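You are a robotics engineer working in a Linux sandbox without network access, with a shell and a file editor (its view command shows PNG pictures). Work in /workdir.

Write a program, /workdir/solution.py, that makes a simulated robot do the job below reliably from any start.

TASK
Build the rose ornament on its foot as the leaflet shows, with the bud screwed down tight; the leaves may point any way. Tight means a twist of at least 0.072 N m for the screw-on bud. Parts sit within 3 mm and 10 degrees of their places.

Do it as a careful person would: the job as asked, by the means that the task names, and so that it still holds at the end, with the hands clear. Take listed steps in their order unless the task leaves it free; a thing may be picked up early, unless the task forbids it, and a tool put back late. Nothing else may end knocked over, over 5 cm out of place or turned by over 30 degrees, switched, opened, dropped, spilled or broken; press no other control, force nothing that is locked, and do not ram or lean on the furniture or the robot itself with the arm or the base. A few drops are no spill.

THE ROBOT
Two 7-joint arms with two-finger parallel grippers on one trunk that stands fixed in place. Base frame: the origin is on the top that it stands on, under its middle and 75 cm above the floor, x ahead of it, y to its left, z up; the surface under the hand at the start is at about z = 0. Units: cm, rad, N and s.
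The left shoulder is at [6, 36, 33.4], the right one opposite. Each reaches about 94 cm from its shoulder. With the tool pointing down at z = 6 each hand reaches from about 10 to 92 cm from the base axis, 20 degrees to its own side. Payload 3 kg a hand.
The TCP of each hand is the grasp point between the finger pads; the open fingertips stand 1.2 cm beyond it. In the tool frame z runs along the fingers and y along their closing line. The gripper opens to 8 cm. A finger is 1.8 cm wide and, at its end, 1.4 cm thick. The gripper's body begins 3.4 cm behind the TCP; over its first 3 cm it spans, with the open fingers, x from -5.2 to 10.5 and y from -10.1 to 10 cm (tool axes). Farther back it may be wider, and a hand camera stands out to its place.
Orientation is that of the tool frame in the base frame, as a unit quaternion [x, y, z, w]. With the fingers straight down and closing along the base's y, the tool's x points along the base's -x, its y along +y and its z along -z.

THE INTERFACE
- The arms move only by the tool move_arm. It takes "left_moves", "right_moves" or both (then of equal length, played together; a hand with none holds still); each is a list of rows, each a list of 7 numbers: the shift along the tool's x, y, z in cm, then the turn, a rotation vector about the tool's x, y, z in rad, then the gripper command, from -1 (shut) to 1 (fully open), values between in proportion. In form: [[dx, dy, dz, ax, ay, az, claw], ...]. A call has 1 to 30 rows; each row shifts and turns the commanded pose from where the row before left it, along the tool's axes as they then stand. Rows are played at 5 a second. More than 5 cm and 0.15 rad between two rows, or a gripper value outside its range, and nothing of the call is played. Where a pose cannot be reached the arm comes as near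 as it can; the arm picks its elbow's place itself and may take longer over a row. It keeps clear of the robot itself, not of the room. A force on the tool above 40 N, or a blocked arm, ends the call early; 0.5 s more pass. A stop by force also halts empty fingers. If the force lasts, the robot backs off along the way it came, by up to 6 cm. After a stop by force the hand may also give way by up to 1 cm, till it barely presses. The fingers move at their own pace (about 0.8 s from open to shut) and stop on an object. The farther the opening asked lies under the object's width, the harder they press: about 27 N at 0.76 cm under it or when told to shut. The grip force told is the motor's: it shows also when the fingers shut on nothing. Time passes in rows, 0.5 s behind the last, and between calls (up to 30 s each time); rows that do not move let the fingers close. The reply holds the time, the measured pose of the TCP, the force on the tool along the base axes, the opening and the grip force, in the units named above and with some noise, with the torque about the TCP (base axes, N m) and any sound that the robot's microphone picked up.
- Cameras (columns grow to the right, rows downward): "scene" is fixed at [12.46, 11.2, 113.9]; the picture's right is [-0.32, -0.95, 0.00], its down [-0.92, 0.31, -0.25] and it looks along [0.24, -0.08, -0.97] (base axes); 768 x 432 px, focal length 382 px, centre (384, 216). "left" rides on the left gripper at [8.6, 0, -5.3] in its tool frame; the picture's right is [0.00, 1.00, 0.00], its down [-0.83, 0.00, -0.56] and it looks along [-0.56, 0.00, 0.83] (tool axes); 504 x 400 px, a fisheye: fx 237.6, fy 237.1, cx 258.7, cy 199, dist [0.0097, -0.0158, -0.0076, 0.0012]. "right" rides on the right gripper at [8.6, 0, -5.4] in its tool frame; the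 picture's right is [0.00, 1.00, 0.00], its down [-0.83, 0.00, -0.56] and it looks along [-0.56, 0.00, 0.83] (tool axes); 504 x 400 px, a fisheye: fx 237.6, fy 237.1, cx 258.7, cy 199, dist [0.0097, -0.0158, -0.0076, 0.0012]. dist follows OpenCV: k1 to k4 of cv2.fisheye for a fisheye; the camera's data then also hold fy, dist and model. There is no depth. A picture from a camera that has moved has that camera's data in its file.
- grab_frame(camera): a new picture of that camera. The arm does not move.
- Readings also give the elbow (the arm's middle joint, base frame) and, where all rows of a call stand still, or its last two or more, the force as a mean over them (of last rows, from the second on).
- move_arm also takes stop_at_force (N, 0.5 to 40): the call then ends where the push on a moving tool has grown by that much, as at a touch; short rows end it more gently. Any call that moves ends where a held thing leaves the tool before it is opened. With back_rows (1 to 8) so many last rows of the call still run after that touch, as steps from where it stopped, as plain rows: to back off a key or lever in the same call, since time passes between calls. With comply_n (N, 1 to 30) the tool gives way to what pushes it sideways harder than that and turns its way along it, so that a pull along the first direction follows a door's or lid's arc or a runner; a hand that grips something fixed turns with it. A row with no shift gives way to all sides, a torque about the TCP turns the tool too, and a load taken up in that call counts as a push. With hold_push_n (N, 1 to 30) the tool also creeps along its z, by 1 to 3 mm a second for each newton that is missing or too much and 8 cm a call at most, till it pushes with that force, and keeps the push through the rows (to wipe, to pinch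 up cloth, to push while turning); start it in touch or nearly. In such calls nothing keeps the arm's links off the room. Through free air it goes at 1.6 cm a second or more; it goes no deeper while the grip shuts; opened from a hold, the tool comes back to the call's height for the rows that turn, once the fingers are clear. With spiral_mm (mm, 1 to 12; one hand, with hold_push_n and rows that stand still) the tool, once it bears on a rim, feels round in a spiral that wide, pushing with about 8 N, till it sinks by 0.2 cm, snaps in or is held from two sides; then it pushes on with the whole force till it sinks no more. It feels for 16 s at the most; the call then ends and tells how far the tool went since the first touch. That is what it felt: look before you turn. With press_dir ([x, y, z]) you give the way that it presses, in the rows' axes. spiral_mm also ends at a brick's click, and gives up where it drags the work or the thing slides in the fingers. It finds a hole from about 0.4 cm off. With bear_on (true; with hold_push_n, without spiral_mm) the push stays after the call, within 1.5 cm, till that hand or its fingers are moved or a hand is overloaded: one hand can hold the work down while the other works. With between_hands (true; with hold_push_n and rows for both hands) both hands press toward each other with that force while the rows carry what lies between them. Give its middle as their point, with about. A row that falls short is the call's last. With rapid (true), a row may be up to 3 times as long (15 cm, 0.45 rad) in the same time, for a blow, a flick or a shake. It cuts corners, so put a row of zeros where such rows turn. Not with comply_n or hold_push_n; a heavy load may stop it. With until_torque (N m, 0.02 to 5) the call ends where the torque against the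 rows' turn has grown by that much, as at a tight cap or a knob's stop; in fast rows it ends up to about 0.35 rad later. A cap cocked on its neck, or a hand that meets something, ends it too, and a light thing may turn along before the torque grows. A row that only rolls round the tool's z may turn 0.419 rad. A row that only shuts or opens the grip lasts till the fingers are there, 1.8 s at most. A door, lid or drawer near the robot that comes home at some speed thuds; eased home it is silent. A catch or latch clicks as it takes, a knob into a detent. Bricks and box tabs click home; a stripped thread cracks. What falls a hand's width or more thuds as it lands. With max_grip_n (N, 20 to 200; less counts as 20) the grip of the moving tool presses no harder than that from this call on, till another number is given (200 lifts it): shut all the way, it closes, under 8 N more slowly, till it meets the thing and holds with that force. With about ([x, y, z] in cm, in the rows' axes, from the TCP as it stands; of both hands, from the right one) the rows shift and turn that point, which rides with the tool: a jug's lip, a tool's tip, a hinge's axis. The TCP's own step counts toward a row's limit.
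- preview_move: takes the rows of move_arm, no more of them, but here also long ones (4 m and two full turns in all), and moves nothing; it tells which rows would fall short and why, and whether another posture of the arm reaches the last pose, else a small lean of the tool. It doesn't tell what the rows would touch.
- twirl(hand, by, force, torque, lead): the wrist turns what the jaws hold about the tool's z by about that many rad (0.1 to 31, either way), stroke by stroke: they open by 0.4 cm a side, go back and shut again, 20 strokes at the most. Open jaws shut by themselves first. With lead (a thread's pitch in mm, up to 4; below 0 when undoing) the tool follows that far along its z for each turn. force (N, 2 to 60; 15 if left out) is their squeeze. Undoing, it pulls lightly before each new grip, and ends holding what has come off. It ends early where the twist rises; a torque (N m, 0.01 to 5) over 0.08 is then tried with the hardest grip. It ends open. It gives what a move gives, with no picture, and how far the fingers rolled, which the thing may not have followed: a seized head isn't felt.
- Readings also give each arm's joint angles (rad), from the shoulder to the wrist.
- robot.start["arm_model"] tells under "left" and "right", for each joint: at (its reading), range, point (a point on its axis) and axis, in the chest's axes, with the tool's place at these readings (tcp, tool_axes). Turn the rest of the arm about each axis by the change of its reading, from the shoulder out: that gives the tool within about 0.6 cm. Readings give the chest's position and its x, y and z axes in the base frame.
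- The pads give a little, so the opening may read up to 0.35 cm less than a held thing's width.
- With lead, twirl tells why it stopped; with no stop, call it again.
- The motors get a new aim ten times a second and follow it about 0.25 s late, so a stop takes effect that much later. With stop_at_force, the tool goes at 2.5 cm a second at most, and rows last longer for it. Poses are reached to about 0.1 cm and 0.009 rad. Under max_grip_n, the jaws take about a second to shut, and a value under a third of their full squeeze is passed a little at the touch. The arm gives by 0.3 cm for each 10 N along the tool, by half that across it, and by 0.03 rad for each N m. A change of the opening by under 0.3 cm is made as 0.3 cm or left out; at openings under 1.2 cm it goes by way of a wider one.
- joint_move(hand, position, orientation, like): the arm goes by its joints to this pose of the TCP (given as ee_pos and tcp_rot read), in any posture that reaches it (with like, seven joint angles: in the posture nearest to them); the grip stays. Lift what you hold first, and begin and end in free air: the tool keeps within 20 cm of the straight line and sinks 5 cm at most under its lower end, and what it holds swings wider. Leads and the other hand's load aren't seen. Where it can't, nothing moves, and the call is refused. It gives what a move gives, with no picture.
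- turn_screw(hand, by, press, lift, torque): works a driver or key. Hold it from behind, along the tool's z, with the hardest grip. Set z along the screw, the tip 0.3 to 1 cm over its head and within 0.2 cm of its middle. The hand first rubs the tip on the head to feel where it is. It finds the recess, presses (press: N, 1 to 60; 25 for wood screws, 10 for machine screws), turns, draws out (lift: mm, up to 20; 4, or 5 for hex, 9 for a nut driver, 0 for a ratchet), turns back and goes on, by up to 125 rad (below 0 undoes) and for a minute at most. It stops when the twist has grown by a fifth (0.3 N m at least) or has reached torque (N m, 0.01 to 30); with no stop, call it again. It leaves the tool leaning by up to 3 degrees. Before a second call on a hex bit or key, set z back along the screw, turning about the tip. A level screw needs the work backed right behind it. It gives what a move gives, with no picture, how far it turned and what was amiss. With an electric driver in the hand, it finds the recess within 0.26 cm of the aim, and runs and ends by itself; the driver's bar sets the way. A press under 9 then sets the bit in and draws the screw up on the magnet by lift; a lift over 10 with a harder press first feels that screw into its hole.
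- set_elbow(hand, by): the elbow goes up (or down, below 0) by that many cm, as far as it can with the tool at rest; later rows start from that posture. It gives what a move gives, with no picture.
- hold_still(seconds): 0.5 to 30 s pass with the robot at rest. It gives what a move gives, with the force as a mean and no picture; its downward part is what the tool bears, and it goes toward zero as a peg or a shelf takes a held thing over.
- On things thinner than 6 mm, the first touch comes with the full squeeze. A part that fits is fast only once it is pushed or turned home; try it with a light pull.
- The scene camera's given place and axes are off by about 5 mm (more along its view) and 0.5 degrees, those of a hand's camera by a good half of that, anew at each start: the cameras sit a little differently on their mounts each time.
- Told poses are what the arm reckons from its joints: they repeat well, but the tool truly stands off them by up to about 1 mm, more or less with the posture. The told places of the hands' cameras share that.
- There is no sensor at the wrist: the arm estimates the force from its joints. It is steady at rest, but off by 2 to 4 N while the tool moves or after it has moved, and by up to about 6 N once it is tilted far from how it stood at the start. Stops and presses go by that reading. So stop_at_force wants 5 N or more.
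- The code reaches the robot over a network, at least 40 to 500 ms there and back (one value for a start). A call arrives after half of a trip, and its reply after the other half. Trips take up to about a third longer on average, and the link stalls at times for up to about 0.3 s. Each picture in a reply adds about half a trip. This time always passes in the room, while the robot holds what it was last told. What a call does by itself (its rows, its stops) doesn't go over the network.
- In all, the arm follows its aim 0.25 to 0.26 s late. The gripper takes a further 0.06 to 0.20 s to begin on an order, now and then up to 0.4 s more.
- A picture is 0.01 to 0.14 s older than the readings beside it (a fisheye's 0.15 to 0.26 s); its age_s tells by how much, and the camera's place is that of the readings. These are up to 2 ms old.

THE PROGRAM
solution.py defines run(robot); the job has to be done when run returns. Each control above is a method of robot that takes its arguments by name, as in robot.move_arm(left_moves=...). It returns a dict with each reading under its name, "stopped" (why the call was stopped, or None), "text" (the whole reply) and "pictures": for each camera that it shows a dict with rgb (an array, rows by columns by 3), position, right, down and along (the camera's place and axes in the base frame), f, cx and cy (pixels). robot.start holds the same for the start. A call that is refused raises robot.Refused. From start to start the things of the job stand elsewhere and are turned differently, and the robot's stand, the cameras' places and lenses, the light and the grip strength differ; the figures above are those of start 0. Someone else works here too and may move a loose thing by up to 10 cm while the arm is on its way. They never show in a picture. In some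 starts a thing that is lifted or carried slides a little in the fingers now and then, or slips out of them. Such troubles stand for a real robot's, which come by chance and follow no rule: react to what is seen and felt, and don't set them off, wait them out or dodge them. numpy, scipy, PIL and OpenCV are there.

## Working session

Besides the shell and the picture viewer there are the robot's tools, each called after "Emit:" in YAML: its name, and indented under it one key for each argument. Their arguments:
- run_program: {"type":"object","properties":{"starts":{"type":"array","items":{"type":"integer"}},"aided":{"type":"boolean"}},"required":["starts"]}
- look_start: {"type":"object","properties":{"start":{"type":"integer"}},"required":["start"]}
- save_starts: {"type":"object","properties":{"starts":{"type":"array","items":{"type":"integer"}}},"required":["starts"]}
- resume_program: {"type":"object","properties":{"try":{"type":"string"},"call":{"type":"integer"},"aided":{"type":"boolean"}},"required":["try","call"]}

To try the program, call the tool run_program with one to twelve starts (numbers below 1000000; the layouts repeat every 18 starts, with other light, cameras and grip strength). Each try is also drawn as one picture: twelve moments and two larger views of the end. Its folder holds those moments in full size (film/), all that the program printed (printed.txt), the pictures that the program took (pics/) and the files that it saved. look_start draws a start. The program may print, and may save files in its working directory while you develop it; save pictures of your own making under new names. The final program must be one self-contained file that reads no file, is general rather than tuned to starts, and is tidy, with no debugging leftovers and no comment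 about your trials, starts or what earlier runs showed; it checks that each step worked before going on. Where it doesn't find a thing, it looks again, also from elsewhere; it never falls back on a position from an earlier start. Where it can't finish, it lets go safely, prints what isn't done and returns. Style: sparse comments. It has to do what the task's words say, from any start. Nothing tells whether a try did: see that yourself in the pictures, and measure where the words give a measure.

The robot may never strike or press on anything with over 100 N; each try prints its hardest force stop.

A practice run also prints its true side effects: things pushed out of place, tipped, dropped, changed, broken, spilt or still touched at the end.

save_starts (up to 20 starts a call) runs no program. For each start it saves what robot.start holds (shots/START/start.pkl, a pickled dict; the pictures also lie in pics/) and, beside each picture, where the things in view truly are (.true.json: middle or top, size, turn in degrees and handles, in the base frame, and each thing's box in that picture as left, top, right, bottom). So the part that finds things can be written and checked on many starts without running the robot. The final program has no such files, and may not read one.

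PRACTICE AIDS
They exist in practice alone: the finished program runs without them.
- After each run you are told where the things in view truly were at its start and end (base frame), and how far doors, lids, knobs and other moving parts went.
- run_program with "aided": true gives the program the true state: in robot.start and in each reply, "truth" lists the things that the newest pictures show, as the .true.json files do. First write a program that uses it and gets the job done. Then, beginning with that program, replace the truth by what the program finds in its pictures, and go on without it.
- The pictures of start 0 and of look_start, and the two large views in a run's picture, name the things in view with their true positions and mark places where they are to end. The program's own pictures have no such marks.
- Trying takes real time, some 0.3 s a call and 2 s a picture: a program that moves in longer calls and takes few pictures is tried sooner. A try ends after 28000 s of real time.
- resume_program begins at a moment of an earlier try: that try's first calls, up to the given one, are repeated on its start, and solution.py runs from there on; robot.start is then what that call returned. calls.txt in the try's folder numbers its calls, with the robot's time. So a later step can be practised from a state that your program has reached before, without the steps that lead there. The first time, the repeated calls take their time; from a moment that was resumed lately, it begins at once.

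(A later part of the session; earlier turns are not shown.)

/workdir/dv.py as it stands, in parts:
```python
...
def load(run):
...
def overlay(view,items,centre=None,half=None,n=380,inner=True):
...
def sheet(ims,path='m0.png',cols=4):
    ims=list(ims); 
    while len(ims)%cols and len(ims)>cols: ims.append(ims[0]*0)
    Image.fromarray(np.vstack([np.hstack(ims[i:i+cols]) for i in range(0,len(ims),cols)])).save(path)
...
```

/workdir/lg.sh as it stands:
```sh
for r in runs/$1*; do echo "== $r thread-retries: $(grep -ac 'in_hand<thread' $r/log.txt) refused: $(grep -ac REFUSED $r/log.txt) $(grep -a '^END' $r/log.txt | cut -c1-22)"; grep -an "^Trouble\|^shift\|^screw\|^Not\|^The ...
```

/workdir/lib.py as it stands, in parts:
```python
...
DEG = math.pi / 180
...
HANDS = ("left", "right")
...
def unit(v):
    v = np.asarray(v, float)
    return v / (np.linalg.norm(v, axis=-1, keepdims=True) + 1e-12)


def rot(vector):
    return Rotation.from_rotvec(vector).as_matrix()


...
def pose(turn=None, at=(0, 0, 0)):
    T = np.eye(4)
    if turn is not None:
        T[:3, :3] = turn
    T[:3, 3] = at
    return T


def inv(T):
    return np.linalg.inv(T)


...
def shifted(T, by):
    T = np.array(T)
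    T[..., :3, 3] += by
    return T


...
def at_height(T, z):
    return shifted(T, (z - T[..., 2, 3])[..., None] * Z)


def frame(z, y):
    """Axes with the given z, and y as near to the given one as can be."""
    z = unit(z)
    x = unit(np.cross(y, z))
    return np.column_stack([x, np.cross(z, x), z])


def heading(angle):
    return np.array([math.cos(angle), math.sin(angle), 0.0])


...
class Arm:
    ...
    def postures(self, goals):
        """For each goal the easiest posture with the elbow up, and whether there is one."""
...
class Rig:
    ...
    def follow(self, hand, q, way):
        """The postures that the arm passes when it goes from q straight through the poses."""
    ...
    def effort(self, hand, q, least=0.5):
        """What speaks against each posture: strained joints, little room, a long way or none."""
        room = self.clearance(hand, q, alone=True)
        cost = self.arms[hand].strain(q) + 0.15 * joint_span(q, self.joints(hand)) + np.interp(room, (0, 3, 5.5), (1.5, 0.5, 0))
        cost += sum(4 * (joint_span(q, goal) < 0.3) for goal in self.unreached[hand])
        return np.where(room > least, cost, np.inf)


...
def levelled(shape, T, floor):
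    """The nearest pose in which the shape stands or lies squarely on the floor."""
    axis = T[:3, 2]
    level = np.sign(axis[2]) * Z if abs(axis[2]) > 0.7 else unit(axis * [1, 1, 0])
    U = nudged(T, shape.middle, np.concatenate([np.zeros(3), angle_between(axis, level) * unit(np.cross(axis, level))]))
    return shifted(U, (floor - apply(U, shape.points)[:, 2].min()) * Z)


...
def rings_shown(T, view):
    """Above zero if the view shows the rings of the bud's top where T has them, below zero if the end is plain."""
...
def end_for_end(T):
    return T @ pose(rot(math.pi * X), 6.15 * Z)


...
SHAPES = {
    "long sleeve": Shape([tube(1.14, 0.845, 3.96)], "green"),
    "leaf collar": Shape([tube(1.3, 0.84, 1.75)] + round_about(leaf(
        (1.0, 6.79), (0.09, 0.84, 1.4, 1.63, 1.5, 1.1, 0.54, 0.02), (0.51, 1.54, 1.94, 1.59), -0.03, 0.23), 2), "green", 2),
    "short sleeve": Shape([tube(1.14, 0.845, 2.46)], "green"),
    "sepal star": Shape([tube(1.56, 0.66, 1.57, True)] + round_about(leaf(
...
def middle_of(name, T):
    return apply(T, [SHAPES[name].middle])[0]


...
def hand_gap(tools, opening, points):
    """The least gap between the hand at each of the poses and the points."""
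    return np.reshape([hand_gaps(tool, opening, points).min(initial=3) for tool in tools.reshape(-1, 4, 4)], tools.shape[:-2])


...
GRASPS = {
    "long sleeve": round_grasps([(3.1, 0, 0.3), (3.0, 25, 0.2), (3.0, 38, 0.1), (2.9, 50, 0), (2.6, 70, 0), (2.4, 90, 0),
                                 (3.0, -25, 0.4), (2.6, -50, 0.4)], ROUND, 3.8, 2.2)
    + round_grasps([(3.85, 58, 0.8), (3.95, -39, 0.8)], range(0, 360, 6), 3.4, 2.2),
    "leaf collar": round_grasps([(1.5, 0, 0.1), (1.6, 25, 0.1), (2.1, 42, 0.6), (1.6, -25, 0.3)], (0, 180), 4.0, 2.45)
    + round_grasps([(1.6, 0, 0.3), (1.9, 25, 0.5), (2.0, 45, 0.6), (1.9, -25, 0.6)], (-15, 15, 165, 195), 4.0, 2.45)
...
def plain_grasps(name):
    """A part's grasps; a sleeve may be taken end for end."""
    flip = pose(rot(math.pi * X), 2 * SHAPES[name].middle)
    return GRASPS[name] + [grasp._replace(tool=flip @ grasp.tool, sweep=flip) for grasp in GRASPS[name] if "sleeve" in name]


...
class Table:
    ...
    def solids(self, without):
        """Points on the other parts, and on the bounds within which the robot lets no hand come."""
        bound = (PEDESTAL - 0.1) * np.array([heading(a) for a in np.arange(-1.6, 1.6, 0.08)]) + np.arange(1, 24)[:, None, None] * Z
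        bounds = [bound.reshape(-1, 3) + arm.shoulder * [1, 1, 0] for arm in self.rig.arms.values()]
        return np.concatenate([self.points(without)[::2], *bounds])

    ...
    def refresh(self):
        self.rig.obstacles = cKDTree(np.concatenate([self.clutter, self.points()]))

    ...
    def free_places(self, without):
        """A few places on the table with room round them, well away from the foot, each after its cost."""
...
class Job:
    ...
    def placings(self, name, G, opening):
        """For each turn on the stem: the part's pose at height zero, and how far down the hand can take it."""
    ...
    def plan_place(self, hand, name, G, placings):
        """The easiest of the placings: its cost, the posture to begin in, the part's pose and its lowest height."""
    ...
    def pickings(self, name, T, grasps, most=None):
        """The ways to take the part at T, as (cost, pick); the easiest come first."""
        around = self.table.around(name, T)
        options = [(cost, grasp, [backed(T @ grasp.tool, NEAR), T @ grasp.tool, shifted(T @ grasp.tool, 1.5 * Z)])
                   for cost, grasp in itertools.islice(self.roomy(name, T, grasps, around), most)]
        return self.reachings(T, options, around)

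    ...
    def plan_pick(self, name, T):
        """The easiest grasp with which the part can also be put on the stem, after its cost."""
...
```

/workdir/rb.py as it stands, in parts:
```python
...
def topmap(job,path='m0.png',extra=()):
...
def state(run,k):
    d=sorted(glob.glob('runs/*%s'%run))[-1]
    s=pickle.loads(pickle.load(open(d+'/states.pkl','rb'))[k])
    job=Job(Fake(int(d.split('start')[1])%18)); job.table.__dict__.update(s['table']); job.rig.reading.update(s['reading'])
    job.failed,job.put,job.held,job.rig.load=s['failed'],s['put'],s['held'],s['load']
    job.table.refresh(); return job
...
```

Emit:
run_program:
  starts: [76,78,80,81,84,86,88,100]
  aided: true

```text
start 76: the program ran to its end; ended at 1253 s after 664 calls; force stops 0; side effects: none; picture: runs/032_start76/film.png
truly, at the start (base frame, cm): ornament foot middle [29.3, 1.2, 8.7], turned -164.0 degrees; long stem sleeve middle [24.0, 40.9, 2.9], turned 23.0 degrees; leaf collar middle [21.9, -16.0, 1.9], turned 110.0 degrees; short stem sleeve middle [39.1, -23.8, 1.1], turned 81.0 degrees; sepal star middle [22.4, 19.2, 1.7], turned -85.0 degrees; large petal cup middle [34.8, 38.4, 3.2], turned -154.0 degrees; medium petal cup middle [31.2, -31.8, 3.1], turned -162.0 degrees; small petal cup middle [35.5, 19.4, 2.9], turned 116.0 degrees; screw-on bud middle [34.1, -14.3, 2.5], turned 114.0 degrees; glue nozzle middle [48.0, -34.5, 16.9], turned to 120.0 degrees (shut 0.0, open 120.0); glue bottle collar middle [48.0, -34.5, 15.0], turned -128.0 degrees; glue bottle middle [48.0, -34.5, 7.8], turned -128.0 degrees; leaflet middle [66.8, 18.0, 13.3], turned -90.0 degrees; bird house ornament middle [50.9, -60.7, 13.8], turned -144.0 degrees;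 orange middle [64.7, -52.6, 10.6], turned -41.0 degrees; oval sign middle [50.0, -59.5, 9.1], turned -144.0 degrees
truly, at the end (base frame, cm): ornament foot middle [29.4, 1.2, 8.7], turned -164.0 degrees; long stem sleeve middle [29.4, 1.2, 4.8], turned 74.0 degrees; leaf collar middle [29.4, 1.2, 7.8], turned -163.0 degrees; short stem sleeve middle [29.3, 1.2, 9.8], turned -166.0 degrees; sepal star middle [29.0, 1.2, 11.9], turned -93.0 degrees; large petal cup middle [29.4, 1.4, 14.9], turned -21.0 degrees; medium petal cup middle [29.3, 1.0, 16.1], turned -22.0 degrees; small petal cup middle [29.2, 1.2, 17.1], turned 52.0 degrees; screw-on bud middle [45.9, 28.0, 1.5], turned -90.0 degrees
truly, parts that move: glue nozzle turns from 0 (shut) to 120 (open) degrees: 120 at the start, 120 to 120 on the way, 120 at the end; thirty second key slides from 0 (shut) to 2 (open) mm: -0 at the start, -0 to -0 on the way, -0 at the end; sixty second key slides from 0 (shut) to 2 (open) mm: -0 at the start, -0 to -0 on the way, -0 at the end

start 78: the program ran to its end; ended at 976 s after 374 calls; force stops 0; side effects: none; picture: runs/032_start78/film.png
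truly, at the start (base frame, cm): ornament foot middle [22.9, -4.5, 8.7], turned 70.0 degrees; long stem sleeve middle [23.5, 25.3, 2.9], turned 69.0 degrees; leaf collar middle [20.9, -27.9, 1.9], turned 111.0 degrees; short stem sleeve middle [36.0, -16.9, 2.2], turned -137.0 degrees; sepal star middle [18.8, 15.1, 1.7], turned -42.0 degrees; large petal cup middle [22.5, 42.0, 3.2], turned -46.0 degrees; medium petal cup middle [38.7, -36.5, 2.6], turned -21.0 degrees; small petal cup middle [30.0, 13.4, 2.9], turned 70.0 degrees; screw-on bud middle [30.8, -25.7, 2.5], turned 106.0 degrees; glue nozzle middle [48.0, -34.5, 16.9], turned to 120.0 degrees (shut 0.0, open 120.0); glue bottle collar middle [48.0, -34.5, 15.0], turned -128.0 degrees; narrow two-petal cone middle [57.2, -6.9, 0.7], its own corners [[54.7, -7.4, 1.5], [54.6, -7.5, 0.9], [57.1, -9.5, 1.1], [58.5, -5.5, 0.4]], 100% lying open; one-petal cone middle [54.0, -10.1, 0.6], its own corners [[52.4, -8.9, 1.3], [52.3, -11.1, 1.1], [55.7, -10.3, 0.2], [55.7, -9.9, 0.2]], 84% lying open; wide two-petal cone middle [49.6, -3.6, 1.1], its own corners [[46.6, -2.8, 2.3], [48.6, -6.3, 0.1], [49.7, -7.0, 1.5], [51.4, -2.1, 0.4]], 47% lying open; paper bud middle [52.0, -16.9, 0.4], its own corners [[50.4, -15.8, 0.5], [50.2, -17.2, 0.5], [53.5, -17.5, 0.2], [53.6, -17.1, 0.2]], 100% lying open; bird house ornament middle [50.9, -60.7, 13.8], turned -144.0 degrees
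truly, at the end (base frame, cm): ornament foot middle [22.7, -4.5, 8.7], turned 66.0 degrees; long stem sleeve middle [22.6, -4.5, 4.8], turned 36.0 degrees; leaf collar middle [22.7, -4.5, 7.8], turned -49.0 degrees; short stem sleeve middle [22.7, -4.5, 9.8], turned -106.0 degrees; sepal star middle [22.9, -4.2, 11.9], turned 138.0 degrees; large petal cup middle [22.8, -4.6, 15.0], turned -151.0 degrees; medium petal cup middle [22.8, -4.5, 16.1], turned 65.0 degrees; small petal cup middle [22.6, -4.5, 17.1], turned 65.0 degrees; screw-on bud middle [22.7, -4.5, 19.4], turned -31.0 degrees
truly, parts that move: glue nozzle turns from 0 (shut) to 120 (open) degrees: 120 at the start, 120 to 120 on the way, 120 at the end; thirty second key slides from 0 (shut) to 2 (open) mm: -0 at the start, -0 to -0 on the way, -0 at the end; sixty second key slides from 0 (shut) to 2 (open) mm: -0 at the start, -0 to -0 on the way, -0 at the end

start 80: the program ran to its end; ended at 1006 s after 450 calls; force stops 0; side effects: none; picture: runs/032_start80/film.png
truly, at the start (base frame, cm): ornament foot middle [30.4, -2.3, 8.7], turned 43.0 degrees; long stem sleeve middle [22.9, 38.0, 2.9], turned 131.0 degrees; leaf collar middle [26.2, -15.4, 1.9], turned 18.0 degrees; short stem sleeve middle [20.0, -25.7, 2.2], turned 38.0 degrees; sepal star middle [20.7, 20.7, 1.7], turned -99.0 degrees; large petal cup middle [34.4, 39.3, 3.2], turned -159.0 degrees; medium petal cup middle [34.8, -36.9, 3.1], turned -138.0 degrees; small petal cup middle [32.6, 14.9, 2.5], turned -2.0 degrees; screw-on bud middle [33.4, -25.1, 2.5], turned -64.0 degrees; glue nozzle middle [48.0, -34.5, 16.9], turned to 120.0 degrees (shut 0.0, open 120.0); glue bottle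 collar middle [48.0, -34.5, 15.0], turned -128.0 degrees; glue bottle middle [48.0, -34.5, 7.8], turned -128.0 degrees; bird house ornament middle [50.9, -60.7, 13.8], turned -144.0 degrees; oval sign middle [50.0, -59.5, 9.1], turned -144.0 degrees; leaflet middle [66.8, 18.0, 13.3], turned -90.0 degrees; orange middle [64.7, -52.6, 10.6], turned -41.0 degrees
truly, at the end (base frame, cm): ornament foot middle [30.4, -2.4, 8.7], turned 43.0 degrees; long stem sleeve middle [30.5, -2.5, 4.8], turned 167.0 degrees; leaf collar middle [30.5, -2.4, 7.8], turned -32.0 degrees; short stem sleeve middle [30.5, -2.4, 9.8], turned -9.0 degrees; sepal star middle [30.3, -2.8, 11.9], turned -29.0 degrees; large petal cup middle [30.7, -2.4, 15.0], turned -101.0 degrees; medium petal cup middle [30.3, -2.4, 16.1], turned -101.0 degrees; small petal cup middle [30.4, -2.3, 17.1], turned -29.0 degrees; screw-on bud middle [30.4, -2.4, 19.4], turned 6.0 degrees
truly, parts that move: glue nozzle turns from 0 (shut) to 120 (open) degrees: 120 at the start, 120 to 120 on the way, 120 at the end; thirty second key slides from 0 (shut) to 2 (open) mm: -0 at the start, -0 to -0 on the way, -0 at the end; sixty second key slides from 0 (shut) to 2 (open) mm: -0 at the start, -0 to -0 on the way, -0 at the end

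start 81: the program ran to its end; ended at 963 s after 429 calls; force stops 0; side effects: none; picture: runs/032_start81/film.png
truly, at the start (base frame, cm): ornament foot middle [28.2, 2.9, 8.7], turned -162.0 degrees; long stem sleeve middle [19.8, 23.0, 2.9], turned -85.0 degrees; leaf collar middle [22.1, -13.5, 1.9], turned 90.0 degrees; short stem sleeve middle [35.7, -25.5, 2.2], turned -32.0 degrees; sepal star middle [22.0, 16.3, 1.7], turned -75.0 degrees; large petal cup middle [30.2, 37.6, 3.2], turned -68.0 degrees; medium petal cup middle [33.8, -38.7, 3.1], turned -81.0 degrees; small petal cup middle [30.5, 24.6, 2.9], turned 2.0 degrees; screw-on bud middle [23.5, -27.6, 2.5], turned 15.0 degrees; glue nozzle middle [48.0, -34.5, 16.9], turned to 120.0 degrees (shut 0.0, open 120.0); leaflet middle [66.4, 17.1, 13.3], turned -90.0 degrees; glue bottle collar middle [48.0, -34.5, 15.0], turned -128.0 degrees; glue bottle middle [48.0, -34.5, 7.8], turned -128.0 degrees; flattened three-petal cone middle [50.9, 18.6, 1.2], its own corners [[50.1, 20.8, 0.1], [47.4, 15.8, 0.0], [56.0, 14.2, 0.5], [50.5, 20.8, 0.3]], 62% lying open; narrow two-petal cone middle [57.2, -6.8, 0.7], its own corners [[54.7, -7.4, 1.5], [54.6, -7.5, 0.9], [57.1, -9.5, 1.1], [58.5, -5.5, 0.4]], 100% lying open; wide two-petal cone middle [49.6, -3.6, 1.1], its own corners [[46.6, -2.8, 2.3], [48.6, -6.3, 0.1], [49.7, -7.0, 1.5], [51.4, -2.1, 0.4]], 47% lying open
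truly, at the end (base frame, cm): ornament foot middle [28.3, 3.0, 8.7], turned -163.0 degrees; long stem sleeve middle [28.3, 2.9, 4.8], turned -109.0 degrees; leaf collar middle [28.3, 3.0, 7.8], turned 0.0 degrees; large petal cup middle [28.5, 3.0, 15.0], turned -93.0 degrees; medium petal cup middle [28.4, 2.9, 16.1], turned 49.0 degrees; small petal cup middle [28.3, 2.9, 17.1], turned 123.0 degrees; screw-on bud middle [28.3, 3.0, 19.4], turned -115.0 degrees
truly, parts that move: glue nozzle turns from 0 (shut) to 120 (open) degrees: 120 at the start, 120 to 120 on the way, 120 at the end; thirty second key slides from 0 (shut) to 2 (open) mm: -0 at the start, -0 to -0 on the way, -0 at the end; sixty second key slides from 0 (shut) to 2 (open) mm: -0 at the start, -0 to -0 on the way, -0 at the end

start 84: the program ran to its end; ended at 1176 s after 465 calls; force stops 0; side effects: none; picture: runs/032_start84/film.png
truly, at the start (base frame, cm): ornament foot middle [25.2, -0.5, 8.7], turned 142.0 degrees; long stem sleeve middle [33.3, 27.1, 2.9], turned -162.0 degrees; leaf collar middle [18.2, -16.3, 1.9], turned -36.0 degrees; short stem sleeve middle [28.1, -14.6, 2.2], turned 24.0 degrees; large petal cup middle [37.3, 38.6, 2.7], turned 37.0 degrees; medium petal cup middle [31.9, -35.6, 3.1], turned -177.0 degrees; small petal cup middle [28.4, 19.2, 2.9], turned -172.0 degrees; screw-on bud middle [22.0, -37.5, 2.5], turned 50.0 degrees; glue nozzle middle [48.0, -34.5, 16.9], turned to 120.0 degrees (shut 0.0, open 120.0); glue bottle collar middle [48.0, -34.5, 15.0], turned -128.0 degrees; bird house ornament middle [50.9, -60.7, 13.8], turned -144.0 degrees; oval sign middle [50.0, -59.5, 9.1], turned -144.0 degrees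; orange middle [67.4, -59.1, 16.4], turned -90.0 degrees; orange middle [64.7, -52.6, 10.6], turned -41.0 degrees; glue bottle middle [48.0, -34.5, 7.8], turned -128.0 degrees; orange middle [63.7, -61.6, 10.0], turned 25.0 degrees
truly, at the end (base frame, cm): ornament foot middle [25.4, -0.3, 8.7], turned 140.0 degrees; long stem sleeve middle [25.3, -0.3, 4.8], turned 164.0 degrees; leaf collar middle [25.3, -0.4, 7.8], turned 74.0 degrees; short stem sleeve middle [25.3, -0.3, 9.8], turned -20.0 degrees; sepal star middle [25.2, 0.0, 11.9], turned -149.0 degrees; large petal cup middle [25.2, -0.3, 15.0], turned 67.0 degrees; medium petal cup middle [25.4, -0.5, 16.1], turned -5.0 degrees; small petal cup middle [25.4, -0.3, 17.1], turned -77.0 degrees; screw-on bud middle [25.4, -0.3, 19.4], turned -114.0 degrees
truly, parts that move: glue nozzle turns from 0 (shut) to 120 (open) degrees: 120 at the start, 120 to 120 on the way, 120 at the end; thirty second key slides from 0 (shut) to 2 (open) mm: -0 at the start, -0 to -0 on the way, -0 at the end; sixty second key slides from 0 (shut) to 2 (open) mm: -0 at the start, -0 to -0 on the way, -0 at the end; pink gift box left front ear turns from 90 (shut) to 0 (open) degrees: -0 at the start, -0 to -0 on the way, -0 at the end; pink gift box front wall turns from 90 (shut) to 0 (open) degrees: -0 at the start, -0 to -0 on the way, -0 at the end; pink gift box inner wall turns from 90 (shut) to 0 (open) degrees: 0 at the start, 0 to 0 on the way, 0 at the end; pink gift box left side turns from 90 (shut) to 0 (open) degrees: 0 at the start, 0 to 0 on the way, 0 at the end; pink gift box lid turns from 90 (shut) to 0 (open) degrees: 0 at the start, 0 to 0 on the way, 0 at the end

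start 86: the program ran to its end; ended at 935 s after 476 calls; force stops 0; side effects: none; picture: runs/032_start86/film.png
truly, at the start (base frame, cm): ornament foot middle [26.7, -1.2, 8.7], turned 122.0 degrees; long stem sleeve middle [21.0, 26.1, 2.9], turned -91.0 degrees; leaf collar middle [21.7, -16.3, 1.9], turned -142.0 degrees; short stem sleeve middle [30.8, -13.8, 2.2], turned 153.0 degrees; sepal star middle [22.5, 19.2, 1.7], turned -81.0 degrees; large petal cup middle [22.4, 36.3, 3.2], turned -92.0 degrees; medium petal cup middle [25.7, -32.9, 3.1], turned -160.0 degrees; small petal cup middle [37.2, 19.5, 2.9], turned -128.0 degrees; screw-on bud middle [35.7, -30.9, 2.5], turned 122.0 degrees; glue nozzle middle [48.0, -34.5, 16.9], turned to 120.0 degrees (shut 0.0, open 120.0); glue bottle collar middle [48.0, -34.5, 15.0], turned -128.0 degrees; bird house ornament middle [50.9, -60.7, 13.8], turned -144.0 degrees; oval sign middle [50.0, -59.5, 9.1], turned -144.0 degrees; narrow three-petal cone middle [42.9, 1.4, 2.7], its own corners [[40.3, 4.3, 0.2], [41.7, -2.4, 0.2], [45.4, -1.4, 0.2], [46.0, 4.1, 0.1]], 67% lying open; wide two-petal cone middle [49.6, -3.6, 1.1], its own corners [[46.6, -2.8, 2.3], [48.6, -6.3, 0.1], [49.7, -7.0, 1.5], [51.4, -2.1, 0.4]], 47% lying open; orange middle [67.4, -59.1, 16.4], turned -90.0 degrees
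truly, at the end (base frame, cm): ornament foot middle [26.9, -1.0, 8.7], turned 115.0 degrees; long stem sleeve middle [26.9, -1.0, 4.8], turned -98.0 degrees; leaf collar middle [26.9, -1.0, 7.8], turned -31.0 degrees; short stem sleeve middle [26.9, -0.9, 9.8], turned 162.0 degrees; sepal star middle [26.7, -1.3, 11.9], turned -29.0 degrees; large petal cup middle [27.1, -0.9, 15.0], turned -101.0 degrees; medium petal cup middle [27.0, -0.8, 16.1], turned 115.0 degrees; small petal cup middle [27.0, -0.9, 17.1], turned -101.0 degrees; screw-on bud middle [26.9, -1.0, 19.4], turned -19.0 degrees
truly, parts that move: glue nozzle turns from 0 (shut) to 120 (open) degrees: 120 at the start, 120 to 120 on the way, 120 at the end; thirty second key slides from 0 (shut) to 2 (open) mm: -0 at the start, -0 to -0 on the way, -0 at the end; sixty second key slides from 0 (shut) to 2 (open) mm: -0 at the start, -0 to -0 on the way, -0 at the end

start 88: the program ran to its end; ended at 962 s after 437 calls; force stops 0; side effects: none; picture: runs/032_start88/film.png
truly, at the start (base frame, cm): ornament foot middle [21.4, -1.8, 8.7], turned -160.0 degrees; long stem sleeve middle [19.7, 22.1, 2.9], turned -93.0 degrees; leaf collar middle [29.7, -19.4, 1.9], turned 5.0 degrees; short stem sleeve middle [28.8, -28.9, 2.2], turned -55.0 degrees; sepal star middle [19.3, 14.3, 1.7], turned 32.0 degrees; large petal cup middle [38.5, 31.7, 2.8], turned 142.0 degrees; medium petal cup middle [34.8, -37.8, 3.1], turned 122.0 degrees; small petal cup middle [31.4, 18.1, 2.9], turned -108.0 degrees; screw-on bud middle [31.0, -2.0, 1.6], turned 73.0 degrees; glue nozzle middle [48.0, -34.5, 16.9], turned to 120.0 degrees (shut 0.0, open 120.0); glue bottle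 collar middle [48.0, -34.5, 15.0], turned -128.0 degrees; leaflet middle [66.8, 18.0, 13.3], turned -90.0 degrees; bird house ornament middle [50.9, -60.7, 13.8], turned -144.0 degrees; glue bottle middle [48.0, -34.5, 7.8], turned -128.0 degrees; oval sign middle [50.0, -59.5, 9.1], turned -144.0 degrees; wide two-petal cone middle [49.6, -3.6, 1.1], its own corners [[46.6, -2.8, 2.3], [48.6, -6.3, 0.1], [49.7, -7.0, 1.5], [51.4, -2.1, 0.4]], 47% lying open
truly, at the end (base frame, cm): ornament foot middle [21.5, -1.9, 8.7], turned -161.0 degrees; long stem sleeve middle [21.5, -1.8, 4.8], turned -109.0 degrees; leaf collar middle [21.5, -1.8, 7.8], turned 140.0 degrees; short stem sleeve middle [21.6, -1.8, 9.8], turned -61.0 degrees; sepal star middle [21.2, -1.9, 11.9], turned -90.0 degrees; large petal cup middle [21.6, -1.7, 15.0], turned -19.0 degrees; medium petal cup middle [21.5, -2.0, 16.1], turned -19.0 degrees; small petal cup middle [21.6, -1.8, 17.1], turned -91.0 degrees; screw-on bud middle [21.5, -1.9, 19.4], turned 175.0 degrees
truly, parts that move: glue nozzle turns from 0 (shut) to 120 (open) degrees: 120 at the start, 120 to 120 on the way, 120 at the end; thirty second key slides from 0 (shut) to 2 (open) mm: -0 at the start, -0 to -0 on the way, -0 at the end; sixty second key slides from 0 (shut) to 2 (open) mm: -0 at the start, -0 to -0 on the way, -0 at the end

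start 100: the program ran to its end; ended at 1536 s after 674 calls; force stops 0; side effects: none; picture: runs/032_start100/film.png
truly, at the start (base frame, cm): ornament foot middle [25.5, -4.0, 8.7], turned 10.0 degrees; long stem sleeve middle [37.0, 37.3, 2.9], turned -107.0 degrees; leaf collar middle [19.9, -14.6, 1.9], turned 7.0 degrees; short stem sleeve middle [32.9, -14.1, 2.2], turned 95.0 degrees; sepal star middle [19.0, 22.8, 1.7], turned 160.0 degrees; large petal cup middle [25.2, 37.3, 3.2], turned -84.0 degrees; medium petal cup middle [34.0, -31.9, 3.1], turned -142.0 degrees; small petal cup middle [31.3, 12.3, 2.4], turned 72.0 degrees; screw-on bud middle [23.9, -42.4, 2.5], turned 13.0 degrees; bird house ornament middle [50.9, -60.7, 13.8], turned -144.0 degrees; leaflet middle [66.6, 18.0, 13.3], turned -90.0 degrees; narrow two-petal cone middle [57.2, -6.8, 0.7], its own corners [[54.7, -7.4, 1.5], [54.6, -7.5, 0.9], [57.1, -9.5, 1.1], [58.5, -5.5, 0.4]], 100% lying open; glue nozzle middle [48.0, -34.5, 16.9], turned to 120.0 degrees (shut 0.0, open 120.0); wide two-petal cone middle [49.6, -3.6, 1.1], its own corners [[46.6, -2.8, 2.3], [48.6, -6.3, 0.1], [49.7, -7.0, 1.5], [51.4, -2.1, 0.4]], 47% lying open; rose bouquet middle [42.7, -81.1, 14.5], turned -90.0 degrees; oval sign middle [50.0, -59.5, 9.1], turned -144.0 degrees
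truly, at the end (base frame, cm): ornament foot middle [25.5, -4.0, 8.7], turned 10.0 degrees; long stem sleeve middle [25.5, -3.9, 4.8], turned -161.0 degrees; leaf collar middle [25.5, -3.9, 7.8], turned 108.0 degrees; short stem sleeve middle [25.5, -3.9, 9.8], turned 108.0 degrees; sepal star middle [25.6, -4.4, 11.9], turned 10.0 degrees; large petal cup middle [25.5, -3.8, 14.9], turned 9.0 degrees; medium petal cup middle [25.6, -4.1, 16.1], turned 9.0 degrees; small petal cup middle [25.5, -4.0, 17.1], turned 82.0 degrees; screw-on bud middle [23.9, -42.4, 2.5], turned 13.0 degrees; parts board middle [26.2, -28.5, 0.5], turned -90.0 degrees; glue bottle collar middle [48.0, -34.5, 15.0], turned -128.0 degrees; glue nozzle middle [48.0, -34.5, 16.9], turned to 120.0 degrees (shut 0.0, open 120.0); glue bottle middle [48.0, -34.5, 7.8], turned -128.0 degrees; paper bud middle [52.0, -16.9, 0.4], its own corners [[50.4, -15.8, 0.5], [50.2, -17.2, 0.5], [53.5, -17.5, 0.2], [53.6, -17.1, 0.2]], 100% lying open; nail lamp middle [24.9, -56.4, 5.0], turned -90.0 degrees; thirty second key middle [20.7, -55.9, 9.9], slid to -0.0 (shut 0.0, open 0.2)
truly, parts that move: glue nozzle turns from 0 (shut) to 120 (open) degrees: 120 at the start, 120 to 120 on the way, 120 at the end; thirty second key slides from 0 (shut) to 2 (open) mm: -0 at the start, -0 to -0 on the way, -0 at the end; sixty second key slides from 0 (shut) to 2 (open) mm: -0 at the start, -0 to -0 on the way, -0 at the end
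```

```bash
cd /workdir; ./lg.sh 032
```

```text
== runs/032_start100 thread-retries: 0 refused: 0 END t=0 cpu 809 {'foot
10:Trouble: the long sleeve has been moved
107:shift ['bud']  t=0 call 365 cpu 53
112:Trouble: the bud lies the other way round
129:shift ['bud']  t=0 call 424 cpu 100
132:Trouble: there is no way to get at the bud
149:shift ['bud']  t=0 call 473 cpu 199
152:Trouble: there is no way to get at the bud
169:shift ['bud']  t=0 call 524 cpu 321
172:Trouble: there is no way to get at the bud
190:shift ['bud']  t=0 call 569 cpu 452
193:Trouble: there is no way to get at the bud
210:shift ['bud']  t=0 call 621 cpu 569
213:Trouble: there is no way to get at the bud
230:shift ['bud']  t=0 call 674 cpu 695
233:Trouble: there is no way to get at the bud
245:    if len(DEV['states']) > MAXT + 1: raise RuntimeError('too many troubles')
247:RuntimeError: too many troubles
== runs/032_start76 thread-retries: 0 refused: 0 END t=1253 cpu 233 {'f
7:shift ['bud']  t=0 call 53 cpu 13
43:Trouble: the short sleeve is not where it was seen
120:shift ['bud']  t=0 call 397 cpu 63
128:shift ['bud']  t=0 call 428 cpu 83
136:shift ['bud']  t=0 call 460 cpu 99
144:shift ['bud']  t=0 call 486 cpu 115
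152:shift ['bud']  t=0 call 512 cpu 130
160:shift ['bud']  t=0 call 538 cpu 146
168:shift ['bud']  t=0 call 564 cpu 163
176:shift ['bud']  t=0 call 590 cpu 178
184:shift ['bud']  t=0 call 616 cpu 196
192:shift ['bud']  t=0 call 642 cpu 213
199:Not done: the bud is not on the stem, the bud is not tight.
== runs/032_start78 thread-retries: 0 refused: 0 END t=975 cpu 46 {'foo
114:screw []  t=0 call 351 cpu 45
125:The rose is built and its bud is tight.
== runs/032_start80 thread-retries: 0 refused: 0 END t=1006 cpu 78 {'fo
103:Trouble: something is in the way to the bud
120:shift ['bud']  t=0 call 361 cpu 50
140:screw []  t=0 call 422 cpu 77
153:The rose is built and its bud is tight.
== runs/032_start81 thread-retries: 0 refused: 0 END t=963 cpu 77 {'foo
35:Trouble: the short sleeve is not where it was seen
109:shift ['bud']  t=0 call 339 cpu 56
127:screw []  t=0 call 397 cpu 76
141:The rose is built and its bud is tight.
== runs/032_start84 thread-retries: 0 refused: 0 END t=1175 cpu 90 {'fo
37:Trouble: the short sleeve has been moved
110:shift ['bud']  t=0 call 353 cpu 59
118:shift ['bud']  t=0 call 383 cpu 72
136:screw []  t=0 call 437 cpu 88
149:The rose is built and its bud is tight.
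== runs/032_start86 thread-retries: 0 refused: 0 END t=935 cpu 72 {'foo
99:shift ['bud']  t=0 call 275 cpu 42
154:screw []  t=0 call 449 cpu 71
166:The rose is built and its bud is tight.
== runs/032_start88 thread-retries: 0 refused: 0 END t=962 cpu 73 {'foo
7:shift ['bud']  t=0 call 52 cpu 15
44:Trouble: the short sleeve is not where it was seen
129:screw []  t=0 call 405 cpu 72
143:The rose is built and its bud is tight.
```

```bash
cd /workdir; sed -n 118,146p runs/032_start76/log.txt | cut -c1-170; sed -n 7,12p runs/032_start76/log.txt | cut -c1-170; sed -n 104,132p runs/032_start100/log.txt | grep -av fit_orn | cut -c1-170
```

```text
add ['bud']  t=0 call 389 cpu 62
   fit#75 best_rest<inspect bud v[72, 73] 0.89 moved 0.09/1.1 err [-0.25 -0.07  0.11] tilt 90/89
shift ['bud']  t=0 call 397 cpu 63
plan_shift ['bud']  t=0 call 397 cpu 63
  -> left sweep rest [ 45.86 -21.69   1.62] axis [ 0.68 -0.73  0.  ]
take bud: left kind sweep sweep 0.1/0.01 lift [ 0.    0.   21.55] q [ 1.2   0.85  0.01  1.07  0.12  0.86 -0.5 ]
   fit#76 confirm<take bud v[74] 0.79 moved 0.20/1.3 err [-0.13 -0.04  0.11] tilt 90/89
  call 408 move_arm play<jaws<take<shift [ 35.33 -43.73   1.95] F[-1.1, -0.9, 0.6] M[0.03, -0.2, 0.14] w3.02  []
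add ['bud']  t=754 call 422 cpu 81
   fit#77 best_rest<inspect bud v[77, 78] 0.90 moved 0.19/0.5 err [-0.11 -0.14  0.02] tilt 90/89
shift ['bud']  t=0 call 428 cpu 83
plan_shift ['bud']  t=0 call 428 cpu 83
  -> right (2.4, 130) rest [42.85 28.15  1.62] axis [ 1.   -0.05 -0.  ]
take bud: right kind (2.4, 130) sweep 0.0/0.00 lift [0.   0.   9.38] q [ 0.5   0.04 -0.    2.64 -1.25  0.72 -0.72]
   fit#78 confirm<take bud v[79] 0.83 moved 0.24/0.4 err [ 0.07 -0.03  0.02] tilt 90/89
  call 441 move_arm play<jaws<take<shift [ 47.39 -23.36   1.76] F[-2.3, -0.1, 0.1] M[0.05, -0.3, -0.04] w3.02  []
add ['bud']  t=822 call 454 cpu 97
   fit#79 best_rest<inspect bud v[82, 83] 0.84 moved 0.12/1.7 err [ 0.06 -0.03  0.02] tilt 89/89
shift ['bud']  t=0 call 460 cpu 99
plan_shift ['bud']  t=0 call 460 cpu 99
  -> right (3.2, -90) rest [42.86 28.21  1.62] axis [ 1.   -0.07 -0.  ]
take bud: right kind (3.2, -90) sweep 0.0/0.00 lift [0.   0.   9.45] q [ 1.02  0.85 -0.01  1.26 -0.02  1.02  1.09]
   fit#80 confirm<take bud v[84] 0.74 moved 0.10/0.0 err [-0.03 -0.02  0.02] tilt 89/89
  call 468 move_arm play<jaws<take<shift [45.98 28.04  1.69] F[-0.3, 1.0, 1.0] M[-0.29, 0.07, 0.03] w3.01  []
add ['bud']  t=873 call 479 cpu 113
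   fit#81 best_rest<inspect bud v[87, 88] 0.84 moved 0.14/2.6 err [ 0.1  -0.04  0.12] tilt 89/89
shift ['bud']  t=0 call 486 cpu 115
plan_shift ['bud']  t=0 call 486 cpu 115
  -> right (3.2, -90) rest [42.86 28.23  1.62] axis [ 1.   -0.07 -0.  ]
shift ['bud']  t=0 call 53 cpu 13
plan_shift ['bud']  t=0 call 53 cpu 13
  -> right (3.2, 90) rest [ 39.87 -40.85   1.62] axis [ 0.04 -1.   -0.  ]
take bud: right kind (3.2, 90) sweep 0.0/0.00 lift [0.   0.   8.68] q [ 0.66 -0.18  0.    2.85 -0.06  0.49 -0.89]
   fit#4 confirm<take bud v[13] 0.69 moved 0.04/0.1 err [ 0.05 -0.12 -0.06] tilt 88/89
  call 64 move_arm play<jaws<take<shift [ 34.17 -14.47   2.48] F[0.7, 0.8, -1.0] M[0.04, -0.04, -0.08] w3.09  []
   fit#68 on_stem<add small cup v[66, 67] 0.76 moved 0.06/0.3 err [-0.07 -0.12  0.05] tilt 0/0 dyaw -1
add ['bud']  t=0 call 354 cpu 52
   fit#69 best_rest<inspect bud v[68, 69] 0.85 moved 0.26/2.4 err [ 0.09 -0.15  0.01] tilt 90/87
shift ['bud']  t=0 call 365 cpu 53
plan_shift ['bud']  t=0 call 365 cpu 53
  -> left sweep rest [34.85 25.35  1.66] axis [-0.9  -0.43  0.  ]
take bud: left kind sweep sweep 3.0/0.58 lift [ 8.78 -1.96  8.49] q [ 1.17  1.04  0.02  1.06  0.45  0.7  -0.81]
   fit#70 confirm<take bud v[70] 0.64 moved 0.05/1.8 err [ 0.05 -0.19  0.01] tilt 90/87
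Trouble: the bud lies the other way round
recover []  t=0 call 375 cpu 92
survey []  t=796 call 376 cpu 92
add ['bud']  t=0 call 413 cpu 99
   fit#82 best_rest<inspect bud v[80, 81] 0.88 moved 0.54/6.6 err [-0.04 -0.06 -0.02] tilt 96/87
   fit#83 inspect<add bud v[80, 81] 0.87 moved 0.08/0.7 err [-0.13  0.15  0.  ] tilt 84/87
shift ['bud']  t=0 call 424 cpu 100
plan_shift ['bud']  t=0 call 424 cpu 100
plan_drag ['bud']  t=0 call 424 cpu 118
Trouble: there is no way to get at the bud
```

```bash
cd /workdir; cat > t54.py <<'E'
from rb import *
job=state(sys.argv[1],int(sys.argv[2])); t=job.table; name='bud'; print(t.foot[:3,3],list(t.built),list(t.loose))
for g in {g.kind:g for g in GRASPS[name]}.values():
    P=job.placings(name,g.tool,g.opening)
    if len(P[0]): print(g.kind,len(P[0]),[round(float(job.plan_place(h,name,g.tool,P)[0]),1) for h in HANDS])
t.loose.pop('bud',0); t.refresh()
for c,place in t.free_places(name):
  print(c,place)
  for yaw in range(90,271,45):
    R=pose(frame(heading(yaw*DEG),np.cross(heading(yaw*DEG),Z))); R=shifted(R,place+1.62*Z-middle_of(name,R))
    print('  ',yaw,[(round(float(c),1),p.hand[0],p.grasp.kind) for c,p in job.pickings(name,R,plain_grasps(name))][:5], '%.1f'%job.plan_pick(name,R)[0])
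topmap(job)
E
python3 t54.py 032_start76 2
```

```text
[29.33  1.14  0.  ] ['long sleeve', 'leaf collar', 'short sleeve', 'sepal star', 'large cup', 'medium cup', 'small cup'] ['bud']
(4.6, 0) 18 [0.2, 0.2]
(4.6, 25) 18 [0.2, 0.2]
(4.2, 50) 18 [0.2, 0.1]
(4.2, 60) 18 [0.2, 0.1]
(4.5, 70) 18 [0.2, 0.2]
(4.6, -25) 18 [0.2, 0.2]
(4.6, -45) 18 [0.2, 0.2]
1.6000000014901161 [46. 28.  0.]
   90 [(1.4, 'r', 'ends'), (1.7, 'r', 'ends'), (1.9, 'l', 'ends'), (2.5, 'r', 'ends'), (3.4, 'r', 'ends')] inf
   135 [(1.7, 'r', (3.2, -70)), (2.1, 'l', (4.5, 70)), (2.5, 'l', (3.2, -70)), (2.6, 'l', (4.2, 60)), (2.9, 'r', (4.5, 70))] 2.3
   180 [(0.5, 'r', (4.5, 70)), (0.9, 'r', (4.2, 60)), (0.9, 'r', (3.2, 90)), (1.1, 'l', (3.2, 90)), (2.2, 'r', (4.6, -45))] 0.7
   225 [(2.2, 'r', 'ends'), (2.9, 'r', (3.2, -70)), (3.1, 'r', (4.5, 70)), (3.1, 'l', 'ends'), (3.1, 'l', 'ends')] 3.3
   270 [(1.4, 'r', 'ends'), (1.7, 'r', 'ends'), (1.9, 'l', 'ends'), (2.5, 'r', 'ends'), (3.4, 'r', 'ends')] inf
1.9000000059604645 [ 48. -24.   0.]
   90 [(1.5, 'l', (3.2, 90)), (1.5, 'l', (4.5, 70)), (1.8, 'l', (4.2, 60)), (2.5, 'r', (3.2, 90)), (3.5, 'r', (4.6, -45))] 1.7
   135 [(0.6, 'l', (4.5, 70)), (0.8, 'l', (4.2, 60)), (2.0, 'l', (3.2, -70)), (2.1, 'r', (4.6, -45)), (2.4, 'r', (3.2, -70))] 0.9
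   180 [(2.3, 'l', 'ends'), (2.4, 'l', 'ends'), (2.4, 'l', (4.6, -45)), (3.3, 'r', 'ends'), (4.1, 'r', 'ends')] 2.6
   225 [(1.5, 'l', 'ends'), (2.4, 'l', 'ends'), (2.9, 'r', 'ends'), (2.9, 'r', 'ends'), (4.2, 'l', 'ends')] inf
   270 [(1.5, 'l', (3.2, -90)), (2.5, 'r', (3.2, -90)), (3.4, 'r', (2.4, 130)), (4.6, 'l', 'ends'), (7.5, 'r', 'ends')] inf
3.350000001490116 [46. 40.  0.]
   90 [(4.7, 'l', 'ends')] inf
   135 [(2.7, 'r', 'ends'), (3.4, 'l', 'ends'), (6.3, 'l', (4.2, 60))] 6.5
   180 [(2.2, 'l', (4.5, 70))] 2.5
   225 [(1.3, 'r', (4.5, 70)), (1.6, 'r', (4.6, -45)), (1.7, 'r', (4.2, 60)), (2.6, 'l', (4.6, -45))] 1.4
   270 [(4.7, 'l', 'ends')] inf
```

View /workdir/m0.png

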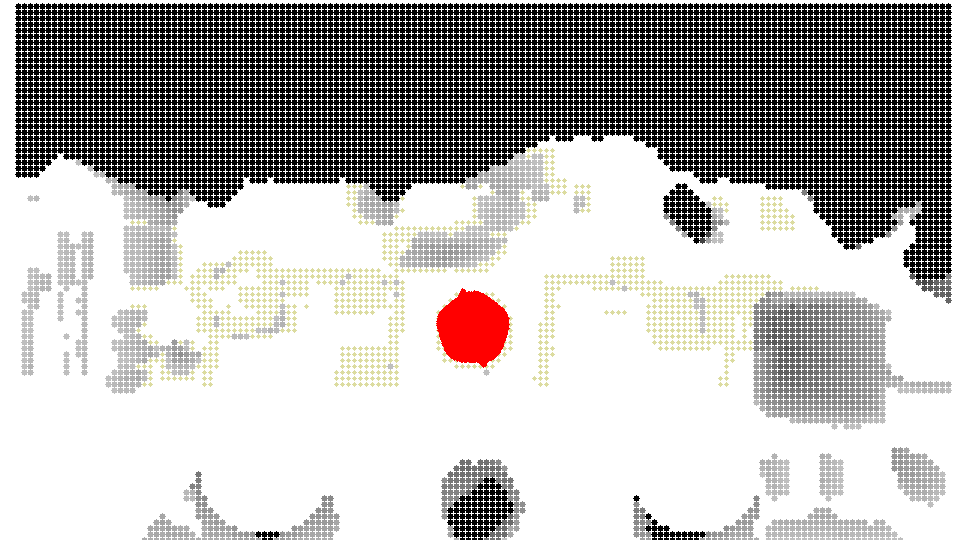

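```bash
cd /workdir; cat > t55.py <<'E'
from rb import *
job=state(sys.argv[1],int(sys.argv[2])); t=table=job.table; rig=job.rig; name='bud'; shape=SHAPES[name]
T=t.loose['bud'][0][1]; T=pose(frame(T[:3, 2], np.cross(T[:3, 2], Z)), T[:3, 3]); print(middle_of(name,T),T[:3,2])
picks=job.pickings(name,T,plain_grasps(name)); U=levelled(shape,T,0)
rests=[];worth=[]
for (cost, place), yaw in itertools.product(table.free_places(name), range(0, 360, 45)):
    rests.append(pose(rot(yaw * DEG * Z), place) @ shifted(U, middle_of(name, U) * [-1, -1, 0])); worth.append(cost+job.plan_pick(name, rests[-1])[0])
worth=np.array(worth); ok=np.isfinite(worth); rests=np.array(rests)[ok]; print(worth[ok]); points=np.concatenate([table.solids(name), table.clutter])
for cost,pick in picks:
    tools, opening = rests @ inv(pick.grasp.sweep) @ pick.grasp.tool, pick.grasp.opening
    q, found = rig.arms[pick.hand].postures(at_height(tools, 15))
    passed, good = rig.follow(pick.hand, q, [at_height(tools, 9), tools])
    print('%.1f'%cost,pick.hand,pick.grasp.kind,'ik',(found&good)*1,'gap',hand_gap(tools, opening, points).round(1),'eff',np.isfinite(rig.effort(pick.hand,q))*1)
print(rig.arms['left'].low,rig.arms['left'].high)
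V,F=load(sys.argv[1]); sheet([overlay(d['view'],[]) for d in V if d['who'].startswith('survey')][-4:])
E
python3 t55.py 032_start76 2
```

```text
[46.01 27.97  1.57] [ 1.   -0.07 -0.  ]
[3.96 2.31 4.51 4.24 2.75 4.1  5.69 4.66]
1.0 right (3.2, -90) ik [1 1 1 1 1 1 0 0] gap [-1.7 -1.  -1.5 -1.   0.2 -2.  -2.  -1.5] eff [0 0 0 0 0 0 0 0]
1.1 left (3.2, -90) ik [0 1 1 1 1 1 1 1] gap [-1.7 -1.  -1.5 -1.   0.2 -2.  -2.  -1.5] eff [0 0 0 0 0 0 0 0]
1.5 right (2.4, 130) ik [1 0 0 1 1 1 0 0] gap [-4. -4. -4. -4. -4. -4. -4. -4.] eff [0 0 0 0 0 0 0 0]
4.8 right (2.8, 110) ik [1 1 0 1 1 1 0 0] gap [-2.5 -4.  -3.2 -4.  -2.8 -2.  -4.  -4. ] eff [0 0 0 0 0 0 0 1]
7.0 left (2.8, 110) ik [1 1 1 1 0 1 1 1] gap [-2.5 -4.  -3.2 -4.  -2.8 -2.  -4.  -4. ] eff [0 0 0 0 0 0 0 0]
[-2.86 -1.73 -2.86  0.1  -2.86 -0.58 -3.65] [2.86 1.73 2.86 3.04 2.86 3.12 2.08]
```

View /workdir/m0.png

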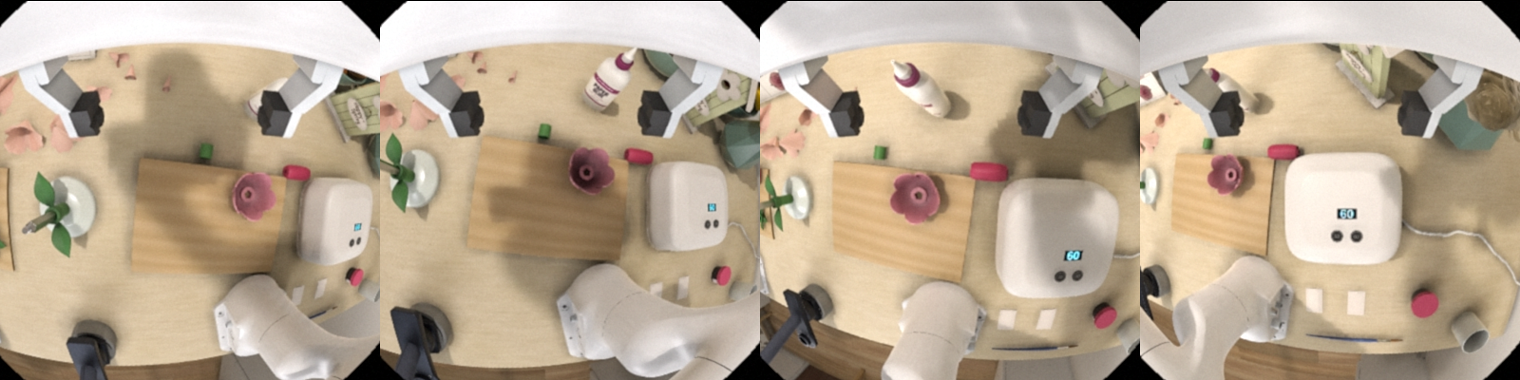

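```bash
cd /workdir; python3 - <<'E'
from dv import *
V,F=load('032_start100')
for i in (69,70,82,83):
    who,name,T,ids,sc=F[i]
    print(i,who,T[:3,2],middle_of(name,T),[(round(rings_shown(T,V[k]['view']),3),round(rings_shown(end_for_end(T),V[k]['view']),3),round(unit(V[k]['view'].eye-middle_of(name,T))@T[:3,2],2)) for k in ids])
E
python3 dv.py 032_start100 69 70 83
```

```text
69 best_rest<inspect<add [ 0.43 -0.9  -0.  ] [ 23.99 -42.55   2.51] [(0.0, 0.0, np.float64(0.35)), (0.0, 0.0, np.float64(-0.37))]
70 confirm<take<shift [ 0.4  -0.92 -0.  ] [ 23.95 -42.59   2.51] [(0.0, np.float64(0.042), np.float64(-0.7))]
82 best_rest<inspect<add [ 0.36 -0.93 -0.11] [ 23.86 -42.46   2.48] [(0.0, 0.0, np.float64(-0.3)), (0.0, np.float64(0.003), np.float64(-0.48))]
83 inspect<add<step [-0.37  0.92  0.11] [ 23.77 -42.25   2.5 ] [(0.0, 0.0, np.float64(0.28)), (np.float64(0.003), 0.0, np.float64(0.47))]
```

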